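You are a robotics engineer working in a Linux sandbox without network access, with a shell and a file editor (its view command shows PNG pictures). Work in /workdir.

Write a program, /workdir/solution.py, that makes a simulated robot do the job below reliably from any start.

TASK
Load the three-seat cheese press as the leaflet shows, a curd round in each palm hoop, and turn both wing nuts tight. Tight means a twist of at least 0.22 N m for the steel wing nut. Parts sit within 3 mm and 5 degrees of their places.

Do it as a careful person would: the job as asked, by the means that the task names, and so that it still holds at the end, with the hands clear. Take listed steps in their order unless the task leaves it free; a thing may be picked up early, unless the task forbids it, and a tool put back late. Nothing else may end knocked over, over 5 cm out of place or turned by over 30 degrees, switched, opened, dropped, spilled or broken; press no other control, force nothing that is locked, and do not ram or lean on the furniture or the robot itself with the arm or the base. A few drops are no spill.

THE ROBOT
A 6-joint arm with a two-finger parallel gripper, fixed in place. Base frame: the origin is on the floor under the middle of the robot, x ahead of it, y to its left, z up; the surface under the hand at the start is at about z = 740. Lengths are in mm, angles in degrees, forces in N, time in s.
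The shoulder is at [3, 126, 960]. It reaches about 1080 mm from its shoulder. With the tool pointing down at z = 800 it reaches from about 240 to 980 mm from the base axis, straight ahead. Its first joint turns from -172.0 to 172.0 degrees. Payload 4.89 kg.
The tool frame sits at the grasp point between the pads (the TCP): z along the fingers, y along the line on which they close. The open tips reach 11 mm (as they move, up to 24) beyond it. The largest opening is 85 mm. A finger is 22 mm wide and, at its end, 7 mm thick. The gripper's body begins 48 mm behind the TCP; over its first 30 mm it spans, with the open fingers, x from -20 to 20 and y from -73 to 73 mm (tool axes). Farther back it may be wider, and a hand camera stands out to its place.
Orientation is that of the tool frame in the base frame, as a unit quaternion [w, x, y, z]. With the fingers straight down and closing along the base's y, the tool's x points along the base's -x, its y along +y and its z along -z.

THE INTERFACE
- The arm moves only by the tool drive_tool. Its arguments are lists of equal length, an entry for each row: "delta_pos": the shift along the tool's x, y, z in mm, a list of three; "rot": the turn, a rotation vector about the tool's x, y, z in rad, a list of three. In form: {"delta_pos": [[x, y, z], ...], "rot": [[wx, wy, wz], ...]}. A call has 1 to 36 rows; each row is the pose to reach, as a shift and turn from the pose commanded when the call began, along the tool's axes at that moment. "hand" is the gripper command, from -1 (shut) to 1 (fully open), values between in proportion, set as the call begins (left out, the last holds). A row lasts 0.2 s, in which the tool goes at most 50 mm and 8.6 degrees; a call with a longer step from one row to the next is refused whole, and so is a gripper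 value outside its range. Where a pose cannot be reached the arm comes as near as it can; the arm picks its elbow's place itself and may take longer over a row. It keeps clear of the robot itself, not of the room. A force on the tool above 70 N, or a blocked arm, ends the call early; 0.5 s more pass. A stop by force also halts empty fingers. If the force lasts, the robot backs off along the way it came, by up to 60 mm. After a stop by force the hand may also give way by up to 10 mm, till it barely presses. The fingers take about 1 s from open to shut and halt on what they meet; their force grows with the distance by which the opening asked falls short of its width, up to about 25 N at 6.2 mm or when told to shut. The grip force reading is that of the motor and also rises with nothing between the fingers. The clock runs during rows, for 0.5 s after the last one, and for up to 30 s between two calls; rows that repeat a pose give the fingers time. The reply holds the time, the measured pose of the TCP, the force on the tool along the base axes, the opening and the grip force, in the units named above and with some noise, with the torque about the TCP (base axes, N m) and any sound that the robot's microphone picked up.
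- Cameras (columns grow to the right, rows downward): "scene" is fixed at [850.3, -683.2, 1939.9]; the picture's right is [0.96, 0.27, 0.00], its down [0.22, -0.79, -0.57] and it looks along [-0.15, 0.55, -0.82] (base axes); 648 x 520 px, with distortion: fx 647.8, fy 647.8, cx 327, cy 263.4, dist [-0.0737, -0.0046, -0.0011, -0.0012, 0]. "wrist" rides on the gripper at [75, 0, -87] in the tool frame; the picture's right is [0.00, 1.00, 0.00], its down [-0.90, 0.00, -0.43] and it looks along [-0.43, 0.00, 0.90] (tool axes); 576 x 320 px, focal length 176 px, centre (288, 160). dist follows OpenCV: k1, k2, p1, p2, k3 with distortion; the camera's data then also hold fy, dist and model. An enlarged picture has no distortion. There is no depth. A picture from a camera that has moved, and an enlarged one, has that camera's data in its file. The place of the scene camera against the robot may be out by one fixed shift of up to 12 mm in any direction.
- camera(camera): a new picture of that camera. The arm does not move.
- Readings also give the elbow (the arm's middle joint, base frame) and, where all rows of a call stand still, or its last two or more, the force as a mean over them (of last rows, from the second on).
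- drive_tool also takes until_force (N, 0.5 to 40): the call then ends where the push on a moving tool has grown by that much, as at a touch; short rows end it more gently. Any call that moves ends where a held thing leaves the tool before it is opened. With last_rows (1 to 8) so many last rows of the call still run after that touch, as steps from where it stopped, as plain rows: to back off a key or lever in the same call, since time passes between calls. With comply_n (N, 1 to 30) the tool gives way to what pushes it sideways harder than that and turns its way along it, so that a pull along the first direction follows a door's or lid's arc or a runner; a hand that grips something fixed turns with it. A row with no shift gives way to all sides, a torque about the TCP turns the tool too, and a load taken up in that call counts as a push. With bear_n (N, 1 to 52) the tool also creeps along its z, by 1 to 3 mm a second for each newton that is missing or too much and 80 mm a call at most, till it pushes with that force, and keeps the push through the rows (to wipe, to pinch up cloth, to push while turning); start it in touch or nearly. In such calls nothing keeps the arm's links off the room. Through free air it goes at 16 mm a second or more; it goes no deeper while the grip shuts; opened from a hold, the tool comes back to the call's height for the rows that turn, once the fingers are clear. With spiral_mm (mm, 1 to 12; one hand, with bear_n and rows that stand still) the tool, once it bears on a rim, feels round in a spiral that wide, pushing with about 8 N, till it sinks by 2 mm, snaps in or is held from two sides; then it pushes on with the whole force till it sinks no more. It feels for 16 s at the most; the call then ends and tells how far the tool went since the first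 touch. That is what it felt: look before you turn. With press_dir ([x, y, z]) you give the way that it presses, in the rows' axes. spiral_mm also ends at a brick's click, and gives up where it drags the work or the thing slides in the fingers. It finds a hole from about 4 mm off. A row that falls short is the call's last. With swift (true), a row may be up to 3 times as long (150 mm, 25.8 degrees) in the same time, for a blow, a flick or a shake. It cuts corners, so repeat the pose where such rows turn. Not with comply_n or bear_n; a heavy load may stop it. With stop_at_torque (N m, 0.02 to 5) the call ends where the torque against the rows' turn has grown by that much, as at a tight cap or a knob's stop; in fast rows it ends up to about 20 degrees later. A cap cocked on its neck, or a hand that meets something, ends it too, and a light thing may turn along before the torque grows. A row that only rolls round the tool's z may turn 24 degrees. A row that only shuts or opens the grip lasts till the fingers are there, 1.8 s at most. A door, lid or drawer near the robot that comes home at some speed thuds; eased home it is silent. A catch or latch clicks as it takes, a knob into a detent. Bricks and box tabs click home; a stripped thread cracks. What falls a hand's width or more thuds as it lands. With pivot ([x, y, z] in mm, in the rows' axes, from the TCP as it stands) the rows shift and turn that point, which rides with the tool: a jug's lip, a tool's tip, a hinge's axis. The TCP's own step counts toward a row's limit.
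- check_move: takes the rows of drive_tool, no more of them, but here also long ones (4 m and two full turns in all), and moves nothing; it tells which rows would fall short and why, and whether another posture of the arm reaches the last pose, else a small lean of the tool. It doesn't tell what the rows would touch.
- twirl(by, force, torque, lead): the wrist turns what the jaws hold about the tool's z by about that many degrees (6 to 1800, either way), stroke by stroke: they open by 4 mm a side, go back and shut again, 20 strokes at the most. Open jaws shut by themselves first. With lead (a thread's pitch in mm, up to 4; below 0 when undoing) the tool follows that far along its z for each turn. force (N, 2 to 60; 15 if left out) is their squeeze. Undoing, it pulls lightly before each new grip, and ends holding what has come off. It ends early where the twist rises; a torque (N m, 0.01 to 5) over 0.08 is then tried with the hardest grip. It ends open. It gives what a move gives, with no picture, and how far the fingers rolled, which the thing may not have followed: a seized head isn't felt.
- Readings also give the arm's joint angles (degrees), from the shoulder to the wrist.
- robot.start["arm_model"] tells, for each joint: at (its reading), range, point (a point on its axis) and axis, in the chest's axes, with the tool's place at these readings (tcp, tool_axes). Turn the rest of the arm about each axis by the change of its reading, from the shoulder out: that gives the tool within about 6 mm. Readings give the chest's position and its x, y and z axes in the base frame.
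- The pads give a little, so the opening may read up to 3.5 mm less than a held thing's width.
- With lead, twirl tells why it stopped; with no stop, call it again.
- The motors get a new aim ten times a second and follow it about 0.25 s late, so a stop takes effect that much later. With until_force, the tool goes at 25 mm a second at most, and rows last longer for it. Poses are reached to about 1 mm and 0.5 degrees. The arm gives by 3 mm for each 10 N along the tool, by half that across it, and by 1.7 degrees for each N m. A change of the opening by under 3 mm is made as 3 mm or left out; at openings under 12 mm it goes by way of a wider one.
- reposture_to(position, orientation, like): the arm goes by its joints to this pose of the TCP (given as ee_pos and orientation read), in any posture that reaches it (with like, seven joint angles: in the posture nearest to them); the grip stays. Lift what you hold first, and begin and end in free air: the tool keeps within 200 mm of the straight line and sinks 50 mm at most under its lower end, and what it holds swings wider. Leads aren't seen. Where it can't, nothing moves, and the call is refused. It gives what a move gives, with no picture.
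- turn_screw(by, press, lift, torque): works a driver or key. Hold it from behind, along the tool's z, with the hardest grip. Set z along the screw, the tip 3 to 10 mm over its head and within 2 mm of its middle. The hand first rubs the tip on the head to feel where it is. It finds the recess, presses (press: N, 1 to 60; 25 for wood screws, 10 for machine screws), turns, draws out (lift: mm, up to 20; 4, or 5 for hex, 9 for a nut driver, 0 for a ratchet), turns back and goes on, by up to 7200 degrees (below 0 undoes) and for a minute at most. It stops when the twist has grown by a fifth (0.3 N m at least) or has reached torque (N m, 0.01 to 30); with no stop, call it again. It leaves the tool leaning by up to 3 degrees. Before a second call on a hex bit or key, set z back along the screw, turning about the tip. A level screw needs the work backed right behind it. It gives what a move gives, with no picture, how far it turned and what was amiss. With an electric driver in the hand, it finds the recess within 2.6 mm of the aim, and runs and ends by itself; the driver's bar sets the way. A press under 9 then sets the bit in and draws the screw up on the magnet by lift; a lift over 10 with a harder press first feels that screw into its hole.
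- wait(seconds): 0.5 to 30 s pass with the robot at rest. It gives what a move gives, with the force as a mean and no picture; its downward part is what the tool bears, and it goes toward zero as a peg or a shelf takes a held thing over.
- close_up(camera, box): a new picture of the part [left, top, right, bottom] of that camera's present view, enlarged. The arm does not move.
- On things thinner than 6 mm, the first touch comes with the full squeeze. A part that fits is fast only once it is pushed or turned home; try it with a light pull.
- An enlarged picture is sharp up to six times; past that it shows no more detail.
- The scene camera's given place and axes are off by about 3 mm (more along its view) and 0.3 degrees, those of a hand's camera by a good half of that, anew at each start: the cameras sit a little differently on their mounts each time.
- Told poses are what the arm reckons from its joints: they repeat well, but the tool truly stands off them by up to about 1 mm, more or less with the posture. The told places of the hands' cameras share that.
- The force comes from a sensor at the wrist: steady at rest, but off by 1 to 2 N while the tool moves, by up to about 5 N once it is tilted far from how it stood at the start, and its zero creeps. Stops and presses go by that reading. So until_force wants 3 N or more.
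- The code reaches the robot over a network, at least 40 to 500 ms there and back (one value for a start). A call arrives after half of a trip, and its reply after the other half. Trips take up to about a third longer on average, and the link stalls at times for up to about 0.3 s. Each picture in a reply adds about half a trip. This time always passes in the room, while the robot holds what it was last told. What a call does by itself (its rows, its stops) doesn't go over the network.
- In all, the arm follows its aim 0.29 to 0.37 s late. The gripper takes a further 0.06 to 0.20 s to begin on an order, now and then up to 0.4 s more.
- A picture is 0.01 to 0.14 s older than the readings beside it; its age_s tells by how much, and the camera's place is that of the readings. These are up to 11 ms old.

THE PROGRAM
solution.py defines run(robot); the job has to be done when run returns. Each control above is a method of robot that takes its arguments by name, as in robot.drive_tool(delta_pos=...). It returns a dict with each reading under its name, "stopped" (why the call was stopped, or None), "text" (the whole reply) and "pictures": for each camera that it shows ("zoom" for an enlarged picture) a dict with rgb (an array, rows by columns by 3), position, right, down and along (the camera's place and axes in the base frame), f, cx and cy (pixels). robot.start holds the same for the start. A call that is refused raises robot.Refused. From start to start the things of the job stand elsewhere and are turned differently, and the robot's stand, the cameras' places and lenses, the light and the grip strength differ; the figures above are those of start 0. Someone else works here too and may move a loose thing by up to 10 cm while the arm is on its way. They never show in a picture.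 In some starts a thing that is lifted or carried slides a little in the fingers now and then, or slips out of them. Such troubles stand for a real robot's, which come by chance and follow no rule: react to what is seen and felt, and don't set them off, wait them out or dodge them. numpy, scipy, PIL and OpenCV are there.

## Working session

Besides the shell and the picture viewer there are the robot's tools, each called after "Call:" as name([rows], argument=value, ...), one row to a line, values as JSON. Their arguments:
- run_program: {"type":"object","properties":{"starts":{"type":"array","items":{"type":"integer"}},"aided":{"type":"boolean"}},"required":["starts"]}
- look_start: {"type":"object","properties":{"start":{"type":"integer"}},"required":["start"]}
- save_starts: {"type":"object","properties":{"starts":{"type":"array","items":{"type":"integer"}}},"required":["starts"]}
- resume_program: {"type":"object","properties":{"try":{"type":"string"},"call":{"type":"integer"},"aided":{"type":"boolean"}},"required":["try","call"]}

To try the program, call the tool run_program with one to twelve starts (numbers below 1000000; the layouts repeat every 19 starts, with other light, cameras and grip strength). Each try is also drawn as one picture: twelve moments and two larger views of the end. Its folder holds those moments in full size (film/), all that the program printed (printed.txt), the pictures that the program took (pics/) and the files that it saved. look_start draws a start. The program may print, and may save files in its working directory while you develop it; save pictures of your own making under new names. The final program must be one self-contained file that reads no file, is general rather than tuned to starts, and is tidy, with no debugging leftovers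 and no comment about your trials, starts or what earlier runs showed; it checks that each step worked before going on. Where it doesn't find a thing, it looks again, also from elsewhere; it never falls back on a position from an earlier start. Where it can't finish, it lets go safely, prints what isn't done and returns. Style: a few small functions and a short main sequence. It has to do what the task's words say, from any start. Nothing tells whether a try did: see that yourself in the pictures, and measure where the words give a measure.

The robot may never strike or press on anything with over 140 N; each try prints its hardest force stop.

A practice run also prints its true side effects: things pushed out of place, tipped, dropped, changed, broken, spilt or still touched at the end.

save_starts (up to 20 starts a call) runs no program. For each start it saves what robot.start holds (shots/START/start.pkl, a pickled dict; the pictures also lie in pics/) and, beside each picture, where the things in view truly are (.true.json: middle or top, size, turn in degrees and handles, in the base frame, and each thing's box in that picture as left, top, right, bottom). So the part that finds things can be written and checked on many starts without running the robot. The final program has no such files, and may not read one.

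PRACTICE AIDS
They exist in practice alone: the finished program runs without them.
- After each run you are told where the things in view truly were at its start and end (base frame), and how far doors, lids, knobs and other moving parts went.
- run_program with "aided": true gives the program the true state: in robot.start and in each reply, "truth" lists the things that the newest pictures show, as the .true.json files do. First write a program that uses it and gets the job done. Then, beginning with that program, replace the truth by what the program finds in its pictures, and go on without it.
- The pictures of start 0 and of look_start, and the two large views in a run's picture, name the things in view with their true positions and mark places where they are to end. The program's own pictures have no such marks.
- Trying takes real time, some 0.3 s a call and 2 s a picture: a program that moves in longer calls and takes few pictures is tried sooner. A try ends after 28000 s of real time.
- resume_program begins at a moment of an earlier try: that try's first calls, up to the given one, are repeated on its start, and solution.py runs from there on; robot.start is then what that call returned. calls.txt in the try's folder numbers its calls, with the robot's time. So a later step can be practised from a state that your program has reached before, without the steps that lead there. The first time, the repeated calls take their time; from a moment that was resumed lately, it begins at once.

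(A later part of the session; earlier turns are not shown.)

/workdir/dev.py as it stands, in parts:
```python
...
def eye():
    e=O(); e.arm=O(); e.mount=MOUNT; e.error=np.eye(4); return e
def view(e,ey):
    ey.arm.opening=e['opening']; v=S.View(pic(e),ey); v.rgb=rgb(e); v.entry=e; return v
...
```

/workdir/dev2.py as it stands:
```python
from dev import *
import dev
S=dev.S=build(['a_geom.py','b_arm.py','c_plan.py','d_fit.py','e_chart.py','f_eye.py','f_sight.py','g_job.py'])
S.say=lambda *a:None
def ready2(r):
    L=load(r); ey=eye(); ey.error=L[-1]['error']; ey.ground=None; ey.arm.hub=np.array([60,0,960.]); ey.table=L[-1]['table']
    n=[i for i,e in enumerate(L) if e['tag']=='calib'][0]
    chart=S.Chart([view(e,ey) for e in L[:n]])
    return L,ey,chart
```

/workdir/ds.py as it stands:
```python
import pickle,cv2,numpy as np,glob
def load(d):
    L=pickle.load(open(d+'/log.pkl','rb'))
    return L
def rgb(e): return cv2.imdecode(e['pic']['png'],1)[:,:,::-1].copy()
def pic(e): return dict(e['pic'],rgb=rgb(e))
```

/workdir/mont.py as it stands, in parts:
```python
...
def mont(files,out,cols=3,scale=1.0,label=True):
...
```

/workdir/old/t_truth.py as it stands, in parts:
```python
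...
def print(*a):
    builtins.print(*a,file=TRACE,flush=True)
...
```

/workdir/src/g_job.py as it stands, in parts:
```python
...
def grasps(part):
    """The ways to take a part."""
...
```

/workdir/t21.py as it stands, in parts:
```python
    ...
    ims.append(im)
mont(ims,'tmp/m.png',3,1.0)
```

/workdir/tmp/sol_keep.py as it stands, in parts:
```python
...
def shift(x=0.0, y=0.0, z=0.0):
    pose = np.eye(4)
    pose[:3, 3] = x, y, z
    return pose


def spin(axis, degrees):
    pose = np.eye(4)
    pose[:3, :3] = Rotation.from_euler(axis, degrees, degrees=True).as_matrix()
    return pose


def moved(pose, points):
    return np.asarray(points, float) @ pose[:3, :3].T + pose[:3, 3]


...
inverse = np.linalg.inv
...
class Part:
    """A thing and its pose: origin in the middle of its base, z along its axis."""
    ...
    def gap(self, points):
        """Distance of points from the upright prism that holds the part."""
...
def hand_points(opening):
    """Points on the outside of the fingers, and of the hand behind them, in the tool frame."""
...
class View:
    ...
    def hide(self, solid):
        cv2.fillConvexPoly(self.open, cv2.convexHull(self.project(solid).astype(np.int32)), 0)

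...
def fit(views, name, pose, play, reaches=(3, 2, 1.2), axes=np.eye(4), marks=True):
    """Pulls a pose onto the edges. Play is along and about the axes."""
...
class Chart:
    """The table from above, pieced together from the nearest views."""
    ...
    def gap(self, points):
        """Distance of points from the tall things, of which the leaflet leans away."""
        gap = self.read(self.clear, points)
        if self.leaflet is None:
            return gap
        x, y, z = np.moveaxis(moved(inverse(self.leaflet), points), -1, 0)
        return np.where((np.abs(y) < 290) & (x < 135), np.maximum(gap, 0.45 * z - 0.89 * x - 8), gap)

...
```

```bash
cd /workdir && for s in 4 15 17 12; do grep -B1 "shows collar 0.[01]" runs/029_start$s/trace.txt | head -1; done;  for s in 13 10 15; do grep -B1 "shows stud 0.[34]" runs/029_start$s/trace.txt | head -1; done; grep -B3 -A3 "skim touched -3" runs/029_start4/trace.txt | sed -e 's/T=\[[^]]*\]//; s/  */ /g' | cut -c1-150
```

```text
    pic 79 under collar
    pic 82 under collar
    pic 86 under collar
    pic 81 under collar
    pic 61 under stud
    pic 62 under stud
    pic 65 under stud
 t=459.9 p=[356.9, 525.5, 812.3] e=[0.1, 0.1, 0.5] F=[-1.3, 0.8, 1.2] w=61.9 gf=0.0 q6=5.1 {'hand': 0.45882352941176463} 
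 t=464.5 p=[356.4, 525.6, 766.4] e=[-0.4, 0.2, -0.4] F=[-1.3, 0.4, 1.5] w=61.9 gf=0.0 q6=5.6 {'until_force': 4.0} 
 t=466.9 p=[356.6, 525.6, 760.2] e=[-0.2, 0.2, 1.2] F=[-0.9, 0.0, 4.6] w=61.9 gf=0.2 q6=5.1 {'until_force': 4.0} 
 skim touched -3.8
 t=467.9 p=[356.6, 525.7, 762.4] e=[-0.2, 0.3, -1.0] F=[-1.1, 0.6, 1.0] w=61.9 gf=0.0 q6=5.7 
 t=470.3 p=[356.9, 525.4, 763.1] e=[0.0, 0.0, 0.0] F=[-1.0, 1.0, 3.9] w=46.0 gf=24.8 q6=5.6 
 aside [347. 546. 744.] tilt 26 merit 132
--
 t=544.0 p=[343.5, 677.2, 809.9] e=[-0.4, -0.0, -0.4] F=[-0.8, 0.2, 0.4] w=61.6 gf=0.1 q6=-23.9 {'hand': 0.45882352941176463} 
 t=548.5 p=[343.7, 677.5, 765.9] e=[-0.2, 0.3, 0.6] F=[-0.4, 0.2, 0.9] w=61.6 gf=0.1 q6=-23.9 {'until_force': 4.0} 
 t=551.1 p=[343.8, 677.6, 758.8] e=[-0.1, 0.4, 1.8] F=[-0.7, 0.1, 1.0] w=61.6 gf=0.0 q6=-23.3 {'until_force': 4.0} stopped in row 9: the force on the 
 skim touched -3.2
 t=552.1 p=[343.7, 676.6, 762.6] e=[-0.2, -0.6, 0.2] F=[-0.8, 0.2, 0.5] w=61.6 gf=0.1 q6=-23.9 
 t=554.5 p=[343.8, 676.7, 762.8] e=[0.0, 0.0, 0.0] F=[-0.7, 0.1, 0.4] w=46.0 gf=24.5 q6=-23.9 
 aside [317. 646. 752.] tilt 103 merit 134
--
 t=571.0 p=[302.7, 668.9, 810.3] e=[-0.6, -0.5, 0.3] F=[-0.6, -0.9, 0.1] w=62.3 gf=0.1 q6=-41.0 {'hand': 0.45882352941176463} 
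 t=575.5 p=[303.9, 669.8, 764.7] e=[0.6, 0.4, -0.3] F=[-0.6, -1.2, 0.2] w=62.3 gf=0.1 q6=-41.2 {'until_force': 4.0} 
 t=578.0 p=[302.9, 669.8, 759.5] e=[-0.4, 0.4, 1.9] F=[-1.0, -1.8, 0.9] w=62.9 gf=0.8 q6=-40.7 {'until_force': 4.0} stopped in row 7: the force on the
 skim touched -3.1
 t=579.0 p=[303.6, 668.4, 761.8] e=[0.3, -1.0, -0.4] F=[-0.6, -0.6, 0.0] w=62.3 gf=0.0 q6=-40.8 
 t=580.8 p=[302.8, 668.6, 762.2] e=[0.0, 0.0, 0.0] F=[-0.6, -0.9, 0.2] w=46.0 gf=24.6 q6=-40.8 
 aside [286. 673. 742.] tilt 13 merit 132
```

```bash
cd /workdir && python - <<'E'
from ds import *; from mont import mont
ims=[]
for r,i in (('4',79),('15',82),('17',86),('12',81),('13',61),('10',62)):
    e=load('runs/029_start'+r)[i]; im=rgb(e)[:,:,::-1].copy(); cv2.putText(im,f"{r} {e['tag']}",(4,16),0,0.6,(0,255,255),2); ims.append(im)
mont(ims,'tmp/m.png',3,1.0)
E
```

```text
(no output)
```

View /workdir/tmp/m.png

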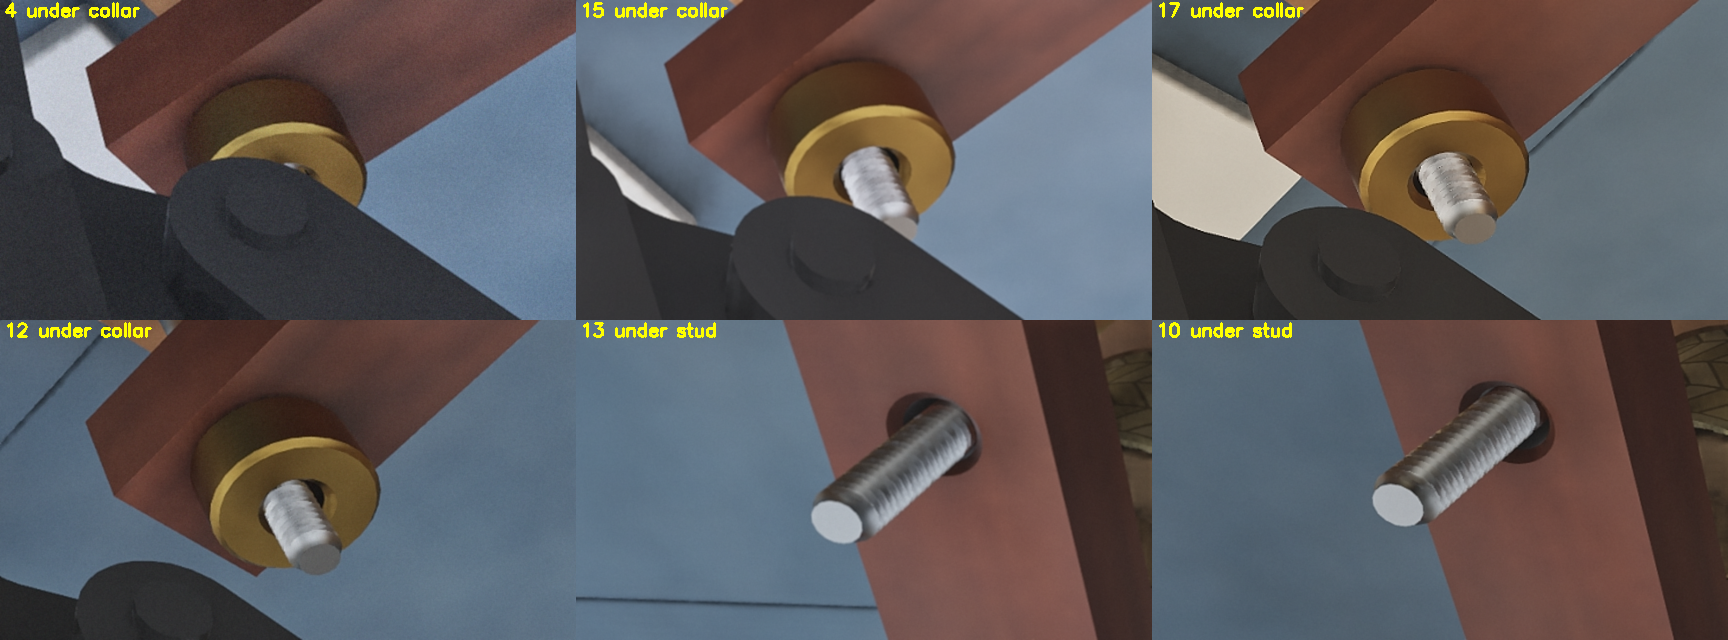

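```bash
cd /workdir && cat src/d_fit.py
```

```text
# ---------------------------------------------------------------- fitting shapes to pictures

def hand_solids(opening):
    end, pad = tip(opening), opening / 2
    finger = [box((-12, 12), (pad - 0.5, pad + 9), (end - 38, end + 0.5)),
              np.vstack([box((-8, 8), (pad + 6, pad + 12), (end - 12,)), box((-20, 20), (pad + 4, pad + 28), (end - 40,)),
                         box((-20, 20), (15, 76), (-50, -78))])]
    return finger + [solid * (1, -1, 1) for solid in finger] + [box((-37, 37), (-30, 30), (-52, -78))]


class View:
    """A picture of the wrist camera, with the means to hold shapes against it."""

    def __init__(self, picture, eye):
        self.eye, self.opening = eye, eye.arm.opening
        self.told = camera_pose(picture)
        self.tool = self.told @ inverse(eye.mount)
        self.f, self.centre = picture['f'], np.array([picture['cx'], picture['cy']]) - 0.5
        light = np.log(picture['rgb'].astype(np.float32) + 10)
        self.image = np.dstack([light[..., 0] - light[..., 1], light[..., 2] - light[..., 1], light[..., 1]])
        self.open = np.zeros(light.shape[:2], np.float32)
        self.open[2:-2, 2:-2] = 1
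        for solid in hand_solids(self.opening):
            self.hide(moved(self.tool, solid))
        self.cache = {}

    @property
    def camera(self):
        return self.told @ self.eye.error

    def project(self, points):
        camera = self.camera
        local = (points - camera[:3, 3]) @ camera[:3, :3]
        return self.centre + self.f * local[..., :2] / np.maximum(local[..., 2:], 10)

    def scale(self, pose):
        """Pixels to a millimetre at a pose."""
        return self.f / max((inverse(self.told) @ pose)[2, 3], 10)

    def hide(self, solid):
        cv2.fillConvexPoly(self.open, cv2.convexHull(self.project(solid).astype(np.int32)), 0)

    @staticmethod
    def sample(image, pixels):
        pixels = np.atleast_3d(pixels.astype(np.float32).T).T if pixels.ndim < 3 else pixels.astype(np.float32)
        return cv2.remap(image, pixels, None, cv2.INTER_LINEAR)

    def edges(self, blur):
        """Colour gradients as strength and doubled direction."""
        blur = max(round(blur * 2) / 2, 0.8)
        if blur not in self.cache:
            smooth = cv2.GaussianBlur(self.image * np.float32([2, 2, 1]), (0, 0), blur)
            dy, dx = (slope * blur for slope in np.gradient(smooth, axis=(0, 1)))
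            self.cache[blur] = np.dstack([(dx * dx + dy * dy).sum(2), (dx * dx - dy * dy).sum(2), (2 * dx * dy).sum(2)])
        return self.cache[blur]

    def grain(self, blur):
        """Edge directions, about 1 long on any clear edge, and where the picture is open."""
        key = 'grain', max(round(blur * 2) / 2, 0.8)
        if key not in self.cache:
            edges = self.edges(blur)
            near = cv2.GaussianBlur(edges[..., 0], (0, 0), 1.5 * key[1])
            weight = self.open / (0.5 * edges[..., 0] + near * 0.8 + FAINT ** 2)
            self.cache[key] = np.dstack([edges[..., 1] * weight, edges[..., 2] * weight, self.open])
        return self.cache[key]

    def tint(self, name):
        """How well each pixel has the colour of a part."""
        if name not in self.cache:
            self.cache[name] = likeness(cv2.blur(self.image, (3, 3)) - self.eye.ground, name) * self.open
        return self.cache[name]

    def outline(self, name, pose, count, marks=True):
        """Points of a shape that should show as edges, in its own frame; their normals in the picture; how many are outer ones."""
        loops = []
        for solid in SOLIDS[name]:
            pixels = self.project(moved(pose, solid)).astype(np.float32)
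            loops.append(solid[cv2.convexHull(pixels, returnPoints=False)[:, 0]])
        solids = len(loops)
        sight = self.told[:3, 3] - pose[:3, 3]
        if marks and sight @ pose[:3, 2] > 0.5 * np.linalg.norm(sight):
            loops += MARKS.get(name, [])
        loops = [np.vstack([loop, loop[:1]]) for loop in loops]
        drawn = [self.project(moved(pose, loop)) for loop in loops]
        sides = [np.diff(line, axis=0) for line in drawn]
        runs = [np.r_[0, np.cumsum(np.hypot(*side.T) + 1e-9)] for side in sides]
        pitch = sum(run[-1] for run in runs) / count
        points, normals = [], []
        for k, (loop, side, run) in enumerate(zip(loops, sides, runs)):
            at = np.arange(pitch * (k * 0.618 % 1), run[-1] - 1e-6, pitch)
            i = np.searchsorted(run, at, 'right') - 1
            length = (run[i + 1] - run[i])[:, None]
            share = (at - run[i])[:, None] / length
            pixels, keep = drawn[k][i] + share * side[i], np.ones(len(at), bool)
            for other in range(solids) if k < solids else ():
                if other != k:
                    offset = pixels[:, None] - drawn[other][:-1]
                    keep &= (sides[other][:, 0] * offset[..., 1] < sides[other][:, 1] * offset[..., 0]).any(1)
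            points.append((loop[i] + share * (loop[i + 1] - loop[i]))[keep])
            normals.append((side[i][:, ::-1] * (1, -1) / length)[keep])
        return np.vstack(points), np.vstack(normals), sum(map(len, points[:solids]))

    def trace(self, name, pose, reach, marks=True):
        """Model points, their normals, and the pixels of the best edges within reach."""
        points, normals, _ = self.outline(name, pose, 320 if name in ('bed', 'beam') else 140, marks)
        pixels = self.project(moved(pose, points))
        shown = self.sample(self.open, pixels)[0] > 0.99
        points, normals, pixels = points[shown], normals[shown], pixels[shown]
        if len(points) < 8:
            return points[:0], normals[:0], pixels[:0]
        span = max(reach * self.scale(pose), 2.5)
        steps = np.linspace(-span, span, 2 * int(span * 2) + 1)
        edges = self.sample(self.edges(span / 8), pixels[:, None] + steps[:, None] * normals[:, None])
        across = edges[..., 1] * (normals[:, :1] ** 2 - normals[:, 1:] ** 2) + edges[..., 2] * 2 * normals.prod(1)[:, None]
        strength = np.sqrt(np.maximum(across, 0))
        peak = (strength >= np.roll(strength, 1, 1)) & (strength >= np.roll(strength, -1, 1)) & (across > 0.6 * edges[..., 0])
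        peak[:, [0, -1]] = False
        merit = peak * strength * np.exp(-(steps / span) ** 2)
        best = merit.argmax(1)
        rows = np.arange(len(best))
        around = strength[rows[:, None], np.clip(best[:, None] + (-1, 0, 1), 0, len(steps) - 1)]
        vertex = 0.5 * (around[:, 0] - around[:, 2]) / np.minimum(around @ (1, -2, 1), -1e-9)
        found = merit[rows, best] > FAINT / 2
        hits = pixels + (steps[best] + np.clip(vertex, -0.5, 0.5) * (steps[1] - steps[0]))[:, None] * normals
        return points[found], normals[found], hits[found]

    def misses(self, pose, traced):
        points, normals, hits = traced
        return ((self.project(moved(pose, points)) - hits) * normals).sum(1) / self.scale(pose)


FAINT = 0.015


def likeness(colours, name):
    tint = np.float32(KINDS[name].tint)
    depth = np.clip(colours[..., :2] @ tint / (tint @ tint), 0.95, 1.3)
    return np.exp(-np.square(colours[..., :2] - depth[..., None] * tint).sum(-1) / (0.06 + 0.16 * np.hypot(*tint)) ** 2)


def camera_pose(picture):
    pose = shift(*picture['position'])
    pose[:3, :3] = Rotation.from_matrix(np.column_stack([picture[axis] for axis in ('right', 'down', 'along')])).as_matrix()
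    return pose


def nudge(values):
    """The small pose made of three shifts and three turns."""
    pose = shift(*values[:3])
    pose[:3, :3] = Rotation.from_rotvec(values[3:], degrees=True).as_matrix()
    return pose


def match(views, name, poses, reach, step=2.0):
    """Slides each pose over the table, scoring its outline's edges and the colour within. Returns scores and poses."""
    grid = np.arange(-(reach // step), reach // step + 1) * step
    slides = box(grid, grid, (0,))
    results = []
    for pose in poses:
        edges = colour = shown = 0.0
        for view in views:
            points, normals, outer = view.outline(name, pose, 72, name != 'bed')
            pixels, scale = view.project(moved(pose, points) + slides[:, None]), view.scale(pose)
            grain = view.sample(view.grain(0.5 * step * scale), pixels)
            edges += (grain[..., 0] @ (normals[:, 0] ** 2 - normals[:, 1] ** 2) + grain[..., 1] @ (2 * normals.prod(1))) / len(points)
            colour += view.sample(view.tint(name), (pixels - 2.5 * scale * normals)[:, :outer:2]).mean(1)
            shown += grain[..., 2].mean(1)
        shown = np.maximum(shown + 0.1, 0.7)
        scores = edges / shown * np.minimum(0.25 + 1.25 * colour / shown, 1)
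        results.append((scores.max(), shift(*slides[scores.argmax()]) @ pose))
    return results


def solve(misses, play, start, scale):
    """Robust Gauss-Newton; play is how far each value is expected to stray from 0."""
    values, free = np.array(start, float), np.flatnonzero(play)
    for _ in range(3):
        miss = misses(values)
        slopes = np.column_stack([(misses(values + 0.01 * np.eye(len(play))[k]) - miss) / 0.01 for k in free])
        weight = 1 / (scale ** 2 + miss ** 2) / 4
        prior = 1 / np.square(play)[free]
        values[free] -= np.linalg.solve((slopes.T * weight) @ slopes + np.diag(prior),
                                        (slopes.T * weight) @ miss + prior * values[free])
    return values


def fit(views, name, pose, play, reaches=(3, 2, 1.2), axes=np.eye(4), marks=True):
    """Pulls a pose onto the edges. Play is along and about the axes."""
    frame = axes.copy()
    frame[:3, 3] = moved(pose, (0, 0, KINDS[name].height / 2))
    local, values = inverse(frame) @ pose, np.zeros(6)

    def misses(trial):
        return np.concatenate([view.misses(frame @ nudge(trial) @ local, traced) for view, traced in zip(views, traces)])

    for reach in reaches:
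        traces = [view.trace(name, frame @ nudge(values) @ local, reach, marks) for view in views]
        values = solve(misses, np.array(play, float), values, reach / 4)
    return frame @ nudge(values) @ local


def calibrate(eye, views, pose):
    """Finds how the wrist camera really sits, from pictures of the bed from all sides. Returns the bed's pose."""
    values = np.zeros(12)

    def misses(trial):
        eye.error = nudge(trial[6:])
        return np.concatenate([view.misses(pose @ nudge(trial[:6]), traced) for view, traced in zip(views, traces)])

    turned = [pose @ spin('z', turn) for turn in range(-3, 4)]
    poses = [max(match([view], 'bed', turned, 24, 3), key=lambda result: result[0])[1] for view in views]
    for reach in (12, 12, 9, 7, 5, 3, 2, 2, 1.5, 1.2):
        traces = [view.trace('bed', seen, reach, reach <= 2) for view, seen in zip(views, poses)]
        values = solve(misses, np.array([20, 20, 0, 0, 0, 5, 4, 4, 6, 0.5, 0.5, 0.5]), values, reach / 4)
        eye.error, poses = nudge(values[6:]), [pose @ nudge(values[:6])] * len(views)
    return poses[0]
```

```bash
cd /workdir && cat > t23.py <<'E'
from dev2 import *
P=S.Part
bed=P('bed',S.shift(235,518,740))
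parts=[bed]+[P(n,bed.pose@S.shift(s,0,h)) for s in S.SEATS for n,h in (('hoop',21),('follower',51))]
beam=P('beam',S.shift(250,605,740))
for op in (40,):
  f,b=S.hand_points(op)
  for w in S.grasps(beam):
    F,B=S.moved(w.pose,f),S.moved(w.pose,b)
    print(np.round(w.pose[:3,3]),round(w.slant),np.round(w.pose[:3,0],1),'fingers',[round(p.gap(F).min(),1) for p in parts[:5]],'body',[round(p.gap(B).min()) for p in parts])
E
python t23.py | sed 's/np.float64//g' | head -9; cat > endpos.py <<'E'
import sys,glob,numpy as np
from ds import *
for pat in sys.argv[1:]:
  for d in sorted(glob.glob(f'runs/{pat}_start*')):
    L=load(d); last={}
    out=[]
    for e in L:
        if e['tag'] in ('done curd','done follower','done beam','done hoop','done collar'):
            T=e['truth'] or []
            bed=[t for t in T if 'bed' in t['name']]
            if not bed: continue
            b=bed[0]; a=np.radians(b['yaw']); R=np.array([[np.cos(a),np.sin(a)],[-np.sin(a),np.cos(a)]])
            for t in T:
                n=t['name'].split()[-1]; l=R@(np.array(t['centre'][:2])-b['centre'][:2])
                if n in('hoop','round','follower') and abs(l[1])<8 and abs(l[0])<95:
                    k=round(l[0]/80); last[n,k]=(np.hypot(l[0]-80*k,l[1]),t['tilt'])
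    print(d[-7:],' '.join(f"{n[0]}:{max(v[0] for (m,k),v in last.items() if m==n):.1f}/{max(v[1] for (m,k),v in last.items() if m==n)}" for n in ('hoop','round','follower') if any(m==n for m,k in last)))
E
python endpos.py 029
```

```text
[250. 605. 768.] 0 [-1.  0. -0.] fingers [(3.0), (65.8), (69.8), (15.7), (19.7)] body [48, 43, 42, 11, -6, 19, 21]
[248. 605. 768.] 10 [-1.   0.  -0.2] fingers [(3.0), (62.3), (66.3), (15.5), (19.5)] body [44, 38, 32, 7, -1, 29, 33]
[252. 605. 768.] 10 [-1.   0.   0.2] fingers [(3.0), (69.6), (73.6), (16.3), (20.3)] body [44, 55, 43, 14, -6, 10, 14]
[246. 605. 768.] 20 [-0.9  0.  -0.3] fingers [(3.0), (59.1), (63.1), (15.7), (19.7)] body [39, 30, 19, 2, -2, 39, 43]
[254. 605. 768.] 20 [-0.9  0.   0.3] fingers [(3.0), (70.8), (74.8), (17.4), (21.4)] body [39, 68, 52, 16, 0, 3, 7]
[244. 605. 769.] 32 [-0.8  0.  -0.5] fingers [(3.0), (55.6), (59.6), (15.5), (19.5)] body [19, 19, 6, 9, -6, 52, 56]
[256. 605. 769.] 32 [-0.8  0.   0.5] fingers [(3.0), (70.1), (74.1), (19.4), (23.4)] body [31, 76, 66, 15, 10, -4, -4]
[241. 605. 769.] 45 [-0.7  0.  -0.7] fingers [(2.8), (52.2), (56.2), (15.7), (19.7)] body [12, 3, -3, 12, -2, 66, 70]
[259. 605. 769.] 45 [-0.7  0.   0.7] fingers [(2.8), (70.6), (74.6), (22.6), (26.6)] body [12, 91, 90, 18, 22, -9, -5]
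start10 h:1.7/0 r:3.1/0 f:2.2/0
start11 h:1.6/0 r:2.6/0 f:1.9/0
start12 h:0.7/0 r:2.0/0 f:1.0/0
start13 h:1.6/0 r:2.2/0 f:1.6/0
start14 h:0.7/0 r:1.7/0 f:1.0/0
start15 h:1.0/0 r:2.0/0 f:1.4/0
start16 h:1.0/0 r:2.0/0 f:0.0/0
start17 h:1.0/0 r:2.6/0 f:2.0/0
start18 h:1.2/0 r:2.2/0 f:1.1/0
_start4 h:1.4/0 r:3.2/0 f:1.4/0
_start8 h:1.4/0 r:2.4/0 f:1.4/0
_start9 h:1.1/0 r:2.2/0 f:2.1/0
```

```bash
cd /workdir && cat > t24.py <<'E'
import sys,glob,numpy as np
from dev2 import *
np.set_printoptions(suppress=True,precision=1)
A=[]
for d in sorted(glob.glob('runs/029_start*')):
    L=load(d); ey=eye(); ey.error=L[-1]['error']; ey.arm.hub=np.array([60,0,960.]); ey.table=L[-1]['table']; ey.ground=None
    n=[i for i,e in enumerate(L) if e['tag']=='calib'][0]
    S.Chart([view(e,ey) for e in L[:n]])
    for i,e in enumerate(L):
        if e['tag']=='done curd':
            T=e['truth']; tcp=e['pose']
            def near(nm): return min([t for t in T if nm in t['name']],key=lambda t:np.hypot(*(np.array(t['centre'][:2])-tcp[:2,3])))
            c,h,b=near('curd'),near('hoop'),near('bed')
            v=view(e,ey); vb=view(L[i-1],ey)
            bp=S.shift(*b['centre'][:2],740)@S.spin('z',b['yaw'])
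            for t in T:
                if 'hoop' in t['name'] and t['centre'][2]>775: vb.hide(S.Part('hoop',S.shift(*t['centre'][:2],761)).points)
            bp=S.fit([vb],'bed',bp,(2,2,0,0,0,1),(2,1.2))
            k=round((S.inverse(bp)@tcp)[0,3]/80); seat=(bp@S.shift(80*k))[:2,3]
            hp=S.fit([v],'hoop',S.shift(*h['centre'][:2],761),(2,2,0,0,0,0),(2,1.2))
            R=tcp[:2,:2].T
            cs=R@(np.array(c['centre'][:2])-seat); ch=R@(np.array(c['centre'][:2])-h['centre'][:2]); hs=R@(hp[:2,3]-seat); ht=R@(np.array(h['centre'][:2])-seat)
            A.append(np.r_[cs,ch,hs,ht])
            print(d[-7:],k,'curd-seat',cs,round(np.hypot(*cs),1),'curd-hoop',ch,round(np.hypot(*ch),1),'hoop-seat',hs,ht,'z',c['centre'][2])
A=np.array(A); print(A.mean(0),A.std(0))
E
python t24.py
```

```text
start10 1 curd-seat [ 2.1 -0.9] 2.2 curd-hoop [ 0.8 -0.7] 1.0 hoop-seat [ 0.5 -0.2] [ 1.3 -0.2] z 776.0
start10 0 curd-seat [1.  1.5] 1.8 curd-hoop [-0.1  1.4] 1.4 hoop-seat [ 0.5 -0.3] [1.1 0.1] z 776.0
start10 -1 curd-seat [-1.2 -0.4] 1.2 curd-hoop [-1.3 -1.5] 2.0 hoop-seat [-0.2  0.9] [0.2 1.1] z 776.0
start11 1 curd-seat [ 1.3 -1.7] 2.1 curd-hoop [ 1.1 -2. ] 2.2 hoop-seat [0.5 0.2] [0.3 0.3] z 776.0
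start11 0 curd-seat [0.2 1.3] 1.3 curd-hoop [-0.  2.] 2.0 hoop-seat [ 0.2 -0.1] [ 0.2 -0.7] z 776.0
start11 -1 curd-seat [-2.7  0.4] 2.7 curd-hoop [-2.  1.] 2.2 hoop-seat [-0.8 -0.2] [-0.7 -0.6] z 776.0
start12 -1 curd-seat [-0.8 -1.2] 1.5 curd-hoop [-2.1  0.8] 2.2 hoop-seat [ 1.  -2.1] [ 1.3 -2. ] z 776.0
start12 0 curd-seat [-0.6  1.2] 1.4 curd-hoop [-0.7  0.7] 1.0 hoop-seat [0.3 0.4] [0.1 0.5] z 776.0
start12 1 curd-seat [ 0.1 -0. ] 0.1 curd-hoop [-0.7  0.7] 1.0 hoop-seat [-0.  -0.2] [ 0.8 -0.7] z 776.0
start13 -1 curd-seat [ 0.1 -2.4] 2.4 curd-hoop [ 0. -1.] 1.0 hoop-seat [-0.5 -1.2] [ 0.  -1.4] z 776.0
start13 0 curd-seat [-1.3  1.6] 2.0 curd-hoop [-0.1  2. ] 2.0 hoop-seat [-1.4 -0.1] [-1.2 -0.4] z 776.0
start13 1 curd-seat [ 1.1 -0.4] 1.1 curd-hoop [-0.  1.] 1.0 hoop-seat [ 1.  -0.4] [ 1.1 -1.4] z 776.0
start14 1 curd-seat [1.6 1.4] 2.1 curd-hoop [0.7 0.7] 1.0 hoop-seat [0.8 0.5] [0.9 0.7] z 776.0
start14 0 curd-seat [-0.5  0. ] 0.5 curd-hoop [0. 0.] 0.0 hoop-seat [-0.1 -0.2] [-0.5  0. ] z 776.0
start14 -1 curd-seat [ 0.7 -1.7] 1.9 curd-hoop [-0.  -1.4] 1.4 hoop-seat [ 0.9 -0.4] [ 0.7 -0.3] z 776.0
start15 1 curd-seat [-2.  -1.3] 2.4 curd-hoop [-0.7 -0.7] 1.0 hoop-seat [-1.2 -0.4] [-1.3 -0.6] z 776.0
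start15 0 curd-seat [-2.2  0.8] 2.3 curd-hoop [-1.4 -0. ] 1.4 hoop-seat [-0.5  0.6] [-0.7  0.9] z 776.0
start15 -1 curd-seat [-0.5 -0.2] 0.5 curd-hoop [0.7 0.7] 1.0 hoop-seat [-1.2 -0.8] [-1.1 -0.9] z 776.0
start16 -1 curd-seat [-1.9  0.5] 2.0 curd-hoop [-1.  0.] 1.0 hoop-seat [-0.4  0.3] [-0.9  0.5] z 776.0
start16 0 curd-seat [ 0.2 -1.2] 1.2 curd-hoop [ 1. -2.] 2.2 hoop-seat [-0.7  0.5] [-0.8  0.8] z 776.0
start16 1 curd-seat [-2.7 -0.2] 2.7 curd-hoop [-1.  0.] 1.0 hoop-seat [-1.6 -0.4] [-1.7 -0.2] z 776.0
start17 1 curd-seat [ 1.5 -1.6] 2.2 curd-hoop [ 0.9 -1.1] 1.4 hoop-seat [ 0.5 -0.4] [ 0.6 -0.5] z 776.0
start17 0 curd-seat [0.8 0.1] 0.8 curd-hoop [0. 0.] 0.0 hoop-seat [0.7 0.1] [0.8 0.1] z 776.0
start17 -1 curd-seat [-1.  -0.1] 1.0 curd-hoop [-1.   0.1] 1.0 hoop-seat [-0.3  0.6] [-0.  -0.2] z 776.0
start18 -1 curd-seat [ 0.  -1.6] 1.6 curd-hoop [ 0.3 -0.9] 1.0 hoop-seat [-0.5 -0.5] [-0.3 -0.6] z 776.0
start18 0 curd-seat [1.5 2. ] 2.5 curd-hoop [1.6 1.6] 2.2 hoop-seat [0.  0.6] [-0.1  0.4] z 776.0
start18 1 curd-seat [-0.5  0.3] 0.6 curd-hoop [-0.9 -0.3] 1.0 hoop-seat [0.6 0.4] [0.4 0.6] z 776.0
_start4 1 curd-seat [-0.9 -0.6] 1.1 curd-hoop [-1.4  0. ] 1.4 hoop-seat [0.4 0.1] [ 0.5 -0.6] z 776.0
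_start4 0 curd-seat [-1.6 -0.8] 1.8 curd-hoop [-0.7 -0.7] 1.0 hoop-seat [-0.9 -0.2] [-0.9 -0.1] z 776.0
_start4 -1 curd-seat [-0.1 -0.6] 0.7 curd-hoop [0. 0.] 0.0 hoop-seat [ 0.1 -0.6] [-0.1 -0.6] z 776.0
_start8 -1 curd-seat [-2.7 -0.5] 2.8 curd-hoop [-2.  0.] 2.0 hoop-seat [-0.6 -0.8] [-0.7 -0.5] z 776.0
_start8 0 curd-seat [-0.6  0.2] 0.7 curd-hoop [0. 0.] 0.0 hoop-seat [-0.5  0.3] [-0.6  0.2] z 776.0
_start8 1 curd-seat [ 1.2 -1.5] 2.0 curd-hoop [ 2. -1.] 2.2 hoop-seat [-0.8 -0.1] [-0.8 -0.5] z 776.0
_start9 -1 curd-seat [ 2.2 -0.8] 2.3 curd-hoop [ 1.2 -1.6] 2.0 hoop-seat [0.7 0.1] [1.  0.8] z 776.0
_start9 0 curd-seat [1.1 1.5] 1.8 curd-hoop [1. 2.] 2.2 hoop-seat [ 0.2 -0.7] [ 0.  -0.5] z 776.0
_start9 1 curd-seat [-1.3  0.8] 1.5 curd-hoop [-0.6  0.8] 1.0 hoop-seat [-0.8 -0.1] [-0.7  0. ] z 776.0
[-0.2 -0.2 -0.2  0.  -0.1 -0.1 -0.1 -0.2] [1.4 1.1 1.  1.1 0.7 0.6 0.8 0.7]
```

View /workdir/runs/029_start8/film.png

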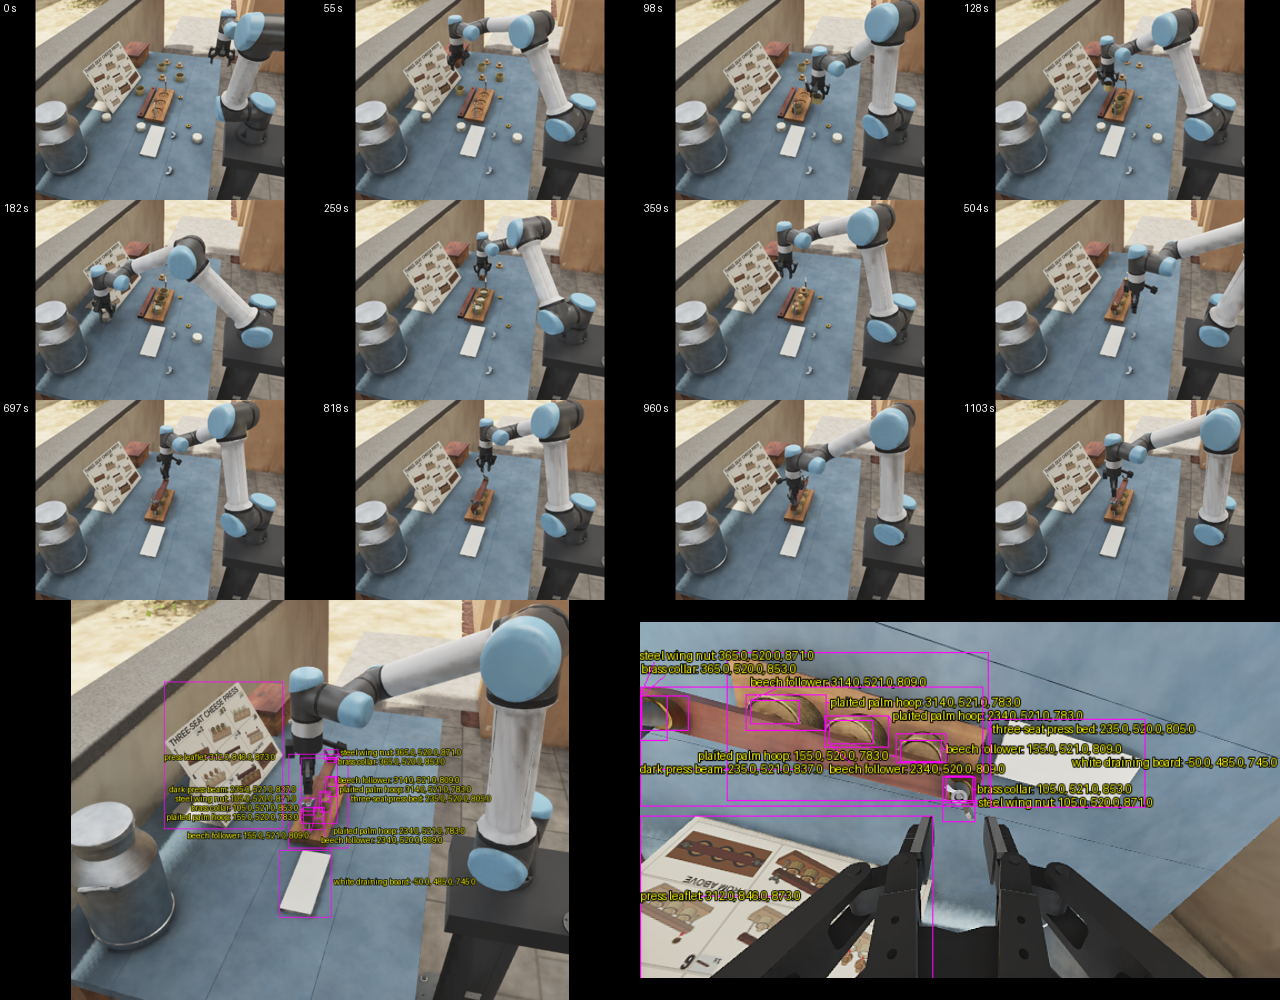

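```bash
cd /workdir && cat shots/8/pics/*scene.true.json | head -c 1500; echo; python - <<'E'
from ds import *
L=load('runs/029_start8')
e=[e for e in L if e['tag']=='done curd'][-1]
for t in e['truth']: print(t)
E
```

```text
{"time_s": 0.0, "things": [{"name": "three-seat press bed", "centre": [235.0, 518.0, 805.0], "size": [304.0, 110.0, 130.0], "yaw": 0.0, "tilt": 0, "foot_top_z": [740.0, 869.0], "box": [283, 200, 362, 323]}, {"name": "plaited palm hoop", "centre": [556.0, 459.0, 762.0], "size": [59.0, 59.0, 44.0], "yaw": 5.0, "tilt": 0, "foot_top_z": [740.0, 784.0], "box": [364, 189, 387, 214]}, {"name": "fresh curd round", "centre": [20.0, 572.0, 755.0], "size": [50.0, 50.0, 30.0], "yaw": 79.0, "tilt": 0, "foot_top_z": [740.0, 770.0], "box": [262, 318, 287, 343]}, {"name": "beech follower", "centre": [539.0, 581.0, 758.0], "size": [51.0, 51.0, 36.0], "yaw": -93.0, "tilt": 0, "foot_top_z": [740.0, 776.0], "box": [320, 192, 339, 211]}, {"name": "plaited palm hoop", "centre": [333.0, 681.0, 762.0], "size": [59.0, 59.0, 44.0], "yaw": -96.0, "tilt": 0, "foot_top_z": [740.0, 784.0], "box": [260, 222, 284, 250]}, {"name": "fresh curd round", "centre": [12.0, 267.0, 755.0], "size": [50.0, 50.0, 30.0], "yaw": 66.0, "tilt": 0, "foot_top_z": [740.0, 770.0], "box": [408, 346, 434, 373]}, {"name": "beech follower", "centre": [768.0, 600.0, 758.0], "size": [51.0, 51.0, 36.0], "yaw": -99.0, "tilt": 0, "foot_top_z": [740.0, 776.0], "box": [334, 153, 350, 170]}, {"name": "plaited palm hoop", "centre": [663.0, 617.0, 762.0], "size": [59.0, 59.0, 44.0], "yaw": 82.0, "tilt": 0, "foot_top_z": [740.0, 784.0], "box": [318, 164, 339, 187]}, {"name": "fresh curd round", "centre": [46.0, 788.0, 755.0], "size": [50.0, 
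{'name': 'three-seat press bed', 'centre': [235.0, 518.0, 805.0], 'size': [304.0, 110.0, 130.0], 'yaw': 0.0, 'tilt': 0, 'foot_top_z': [740.0, 869.0]}
{'name': 'plaited palm hoop', 'centre': [235.0, 518.0, 783.0], 'size': [59.0, 59.0, 44.0], 'yaw': -25.0, 'tilt': 0, 'foot_top_z': [761.0, 805.0]}
{'name': 'fresh curd round', 'centre': [157.0, 518.0, 776.0], 'size': [50.0, 50.0, 30.0], 'yaw': 4.0, 'tilt': 0, 'foot_top_z': [761.0, 791.0]}
{'name': 'beech follower', 'centre': [539.0, 581.0, 758.0], 'size': [51.0, 51.0, 36.0], 'yaw': -93.0, 'tilt': 0, 'foot_top_z': [740.0, 776.0]}
{'name': 'plaited palm hoop', 'centre': [155.0, 518.0, 783.0], 'size': [59.0, 59.0, 44.0], 'yaw': -155.0, 'tilt': 0, 'foot_top_z': [761.0, 805.0]}
{'name': 'fresh curd round', 'centre': [313.0, 516.0, 776.0], 'size': [50.0, 50.0, 30.0], 'yaw': -9.0, 'tilt': 0, 'foot_top_z': [761.0, 791.0]}
{'name': 'beech follower', 'centre': [768.0, 600.0, 758.0], 'size': [51.0, 51.0, 36.0], 'yaw': -99.0, 'tilt': 0, 'foot_top_z': [740.0, 776.0]}
{'name': 'plaited palm hoop', 'centre': [315.0, 517.0, 783.0], 'size': [59.0, 59.0, 44.0], 'yaw': 52.0, 'tilt': 0, 'foot_top_z': [761.0, 805.0]}
{'name': 'fresh curd round', 'centre': [235.0, 518.0, 776.0], 'size': [50.0, 50.0, 30.0], 'yaw': -13.0, 'tilt': 0, 'foot_top_z': [761.0, 791.0]}
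{'name': 'beech follower', 'centre': [738.0, 493.0, 758.0], 'size': [51.0, 51.0, 36.0], 'yaw': -19.0, 'tilt': 0, 'foot_top_z': [740.0, 776.0]}
{'name': 'dark press beam', 'centre': [250.0, 605.0, 750.0], 'size': [300.0, 32.0, 20.0], 'yaw': 0.0, 'tilt': 0, 'foot_top_z': [740.0, 760.0]}
{'name': 'brass collar', 'centre': [98.0, 324.0, 746.0], 'size': [26.0, 26.0, 12.0], 'yaw': 127.0, 'tilt': 0, 'foot_top_z': [740.0, 752.0]}
{'name': 'brass collar', 'centre': [344.0, 414.0, 746.0], 'size': [26.0, 26.0, 12.0], 'yaw': -33.0, 'tilt': 0, 'foot_top_z': [740.0, 752.0]}
{'name': 'steel wing nut', 'centre': [-212.0, 363.0, 747.0], 'size': [46.0, 20.0, 25.0], 'yaw': 173.0, 'tilt': 103, 'foot_top_z': [735.0, 760.0]}
{'name': 'steel wing nut', 'centre': [12.0, 391.0, 747.0], 'size': [46.0, 20.0, 25.0], 'yaw': -175.0, 'tilt': 103, 'foot_top_z': [735.0, 760.0]}
{'name': 'press leaflet', 'centre': [312.0, 846.0, 873.0], 'size': [420.0, 193.0, 265.0], 'yaw': -6.0, 'tilt': 0, 'foot_top_z': [740.0, 1005.0]}
```

```bash
cd /workdir && python - <<'E'
from ds import *; from mont import mont
ims=[]
for r,k in (('11',2),('8',0),('18',1),('16',2),('14',1),('13',0)):
    e=[e for e in load('runs/029_start'+r) if e['tag']=='done curd'][k]; im=rgb(e)[:,:,::-1].copy(); cv2.putText(im,f"{r} {e['tag']}",(4,16),0,0.6,(0,255,255),2); ims.append(im)
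mont(ims,'tmp/m.png',3,1.0)
E
```

```text
(no output)
```

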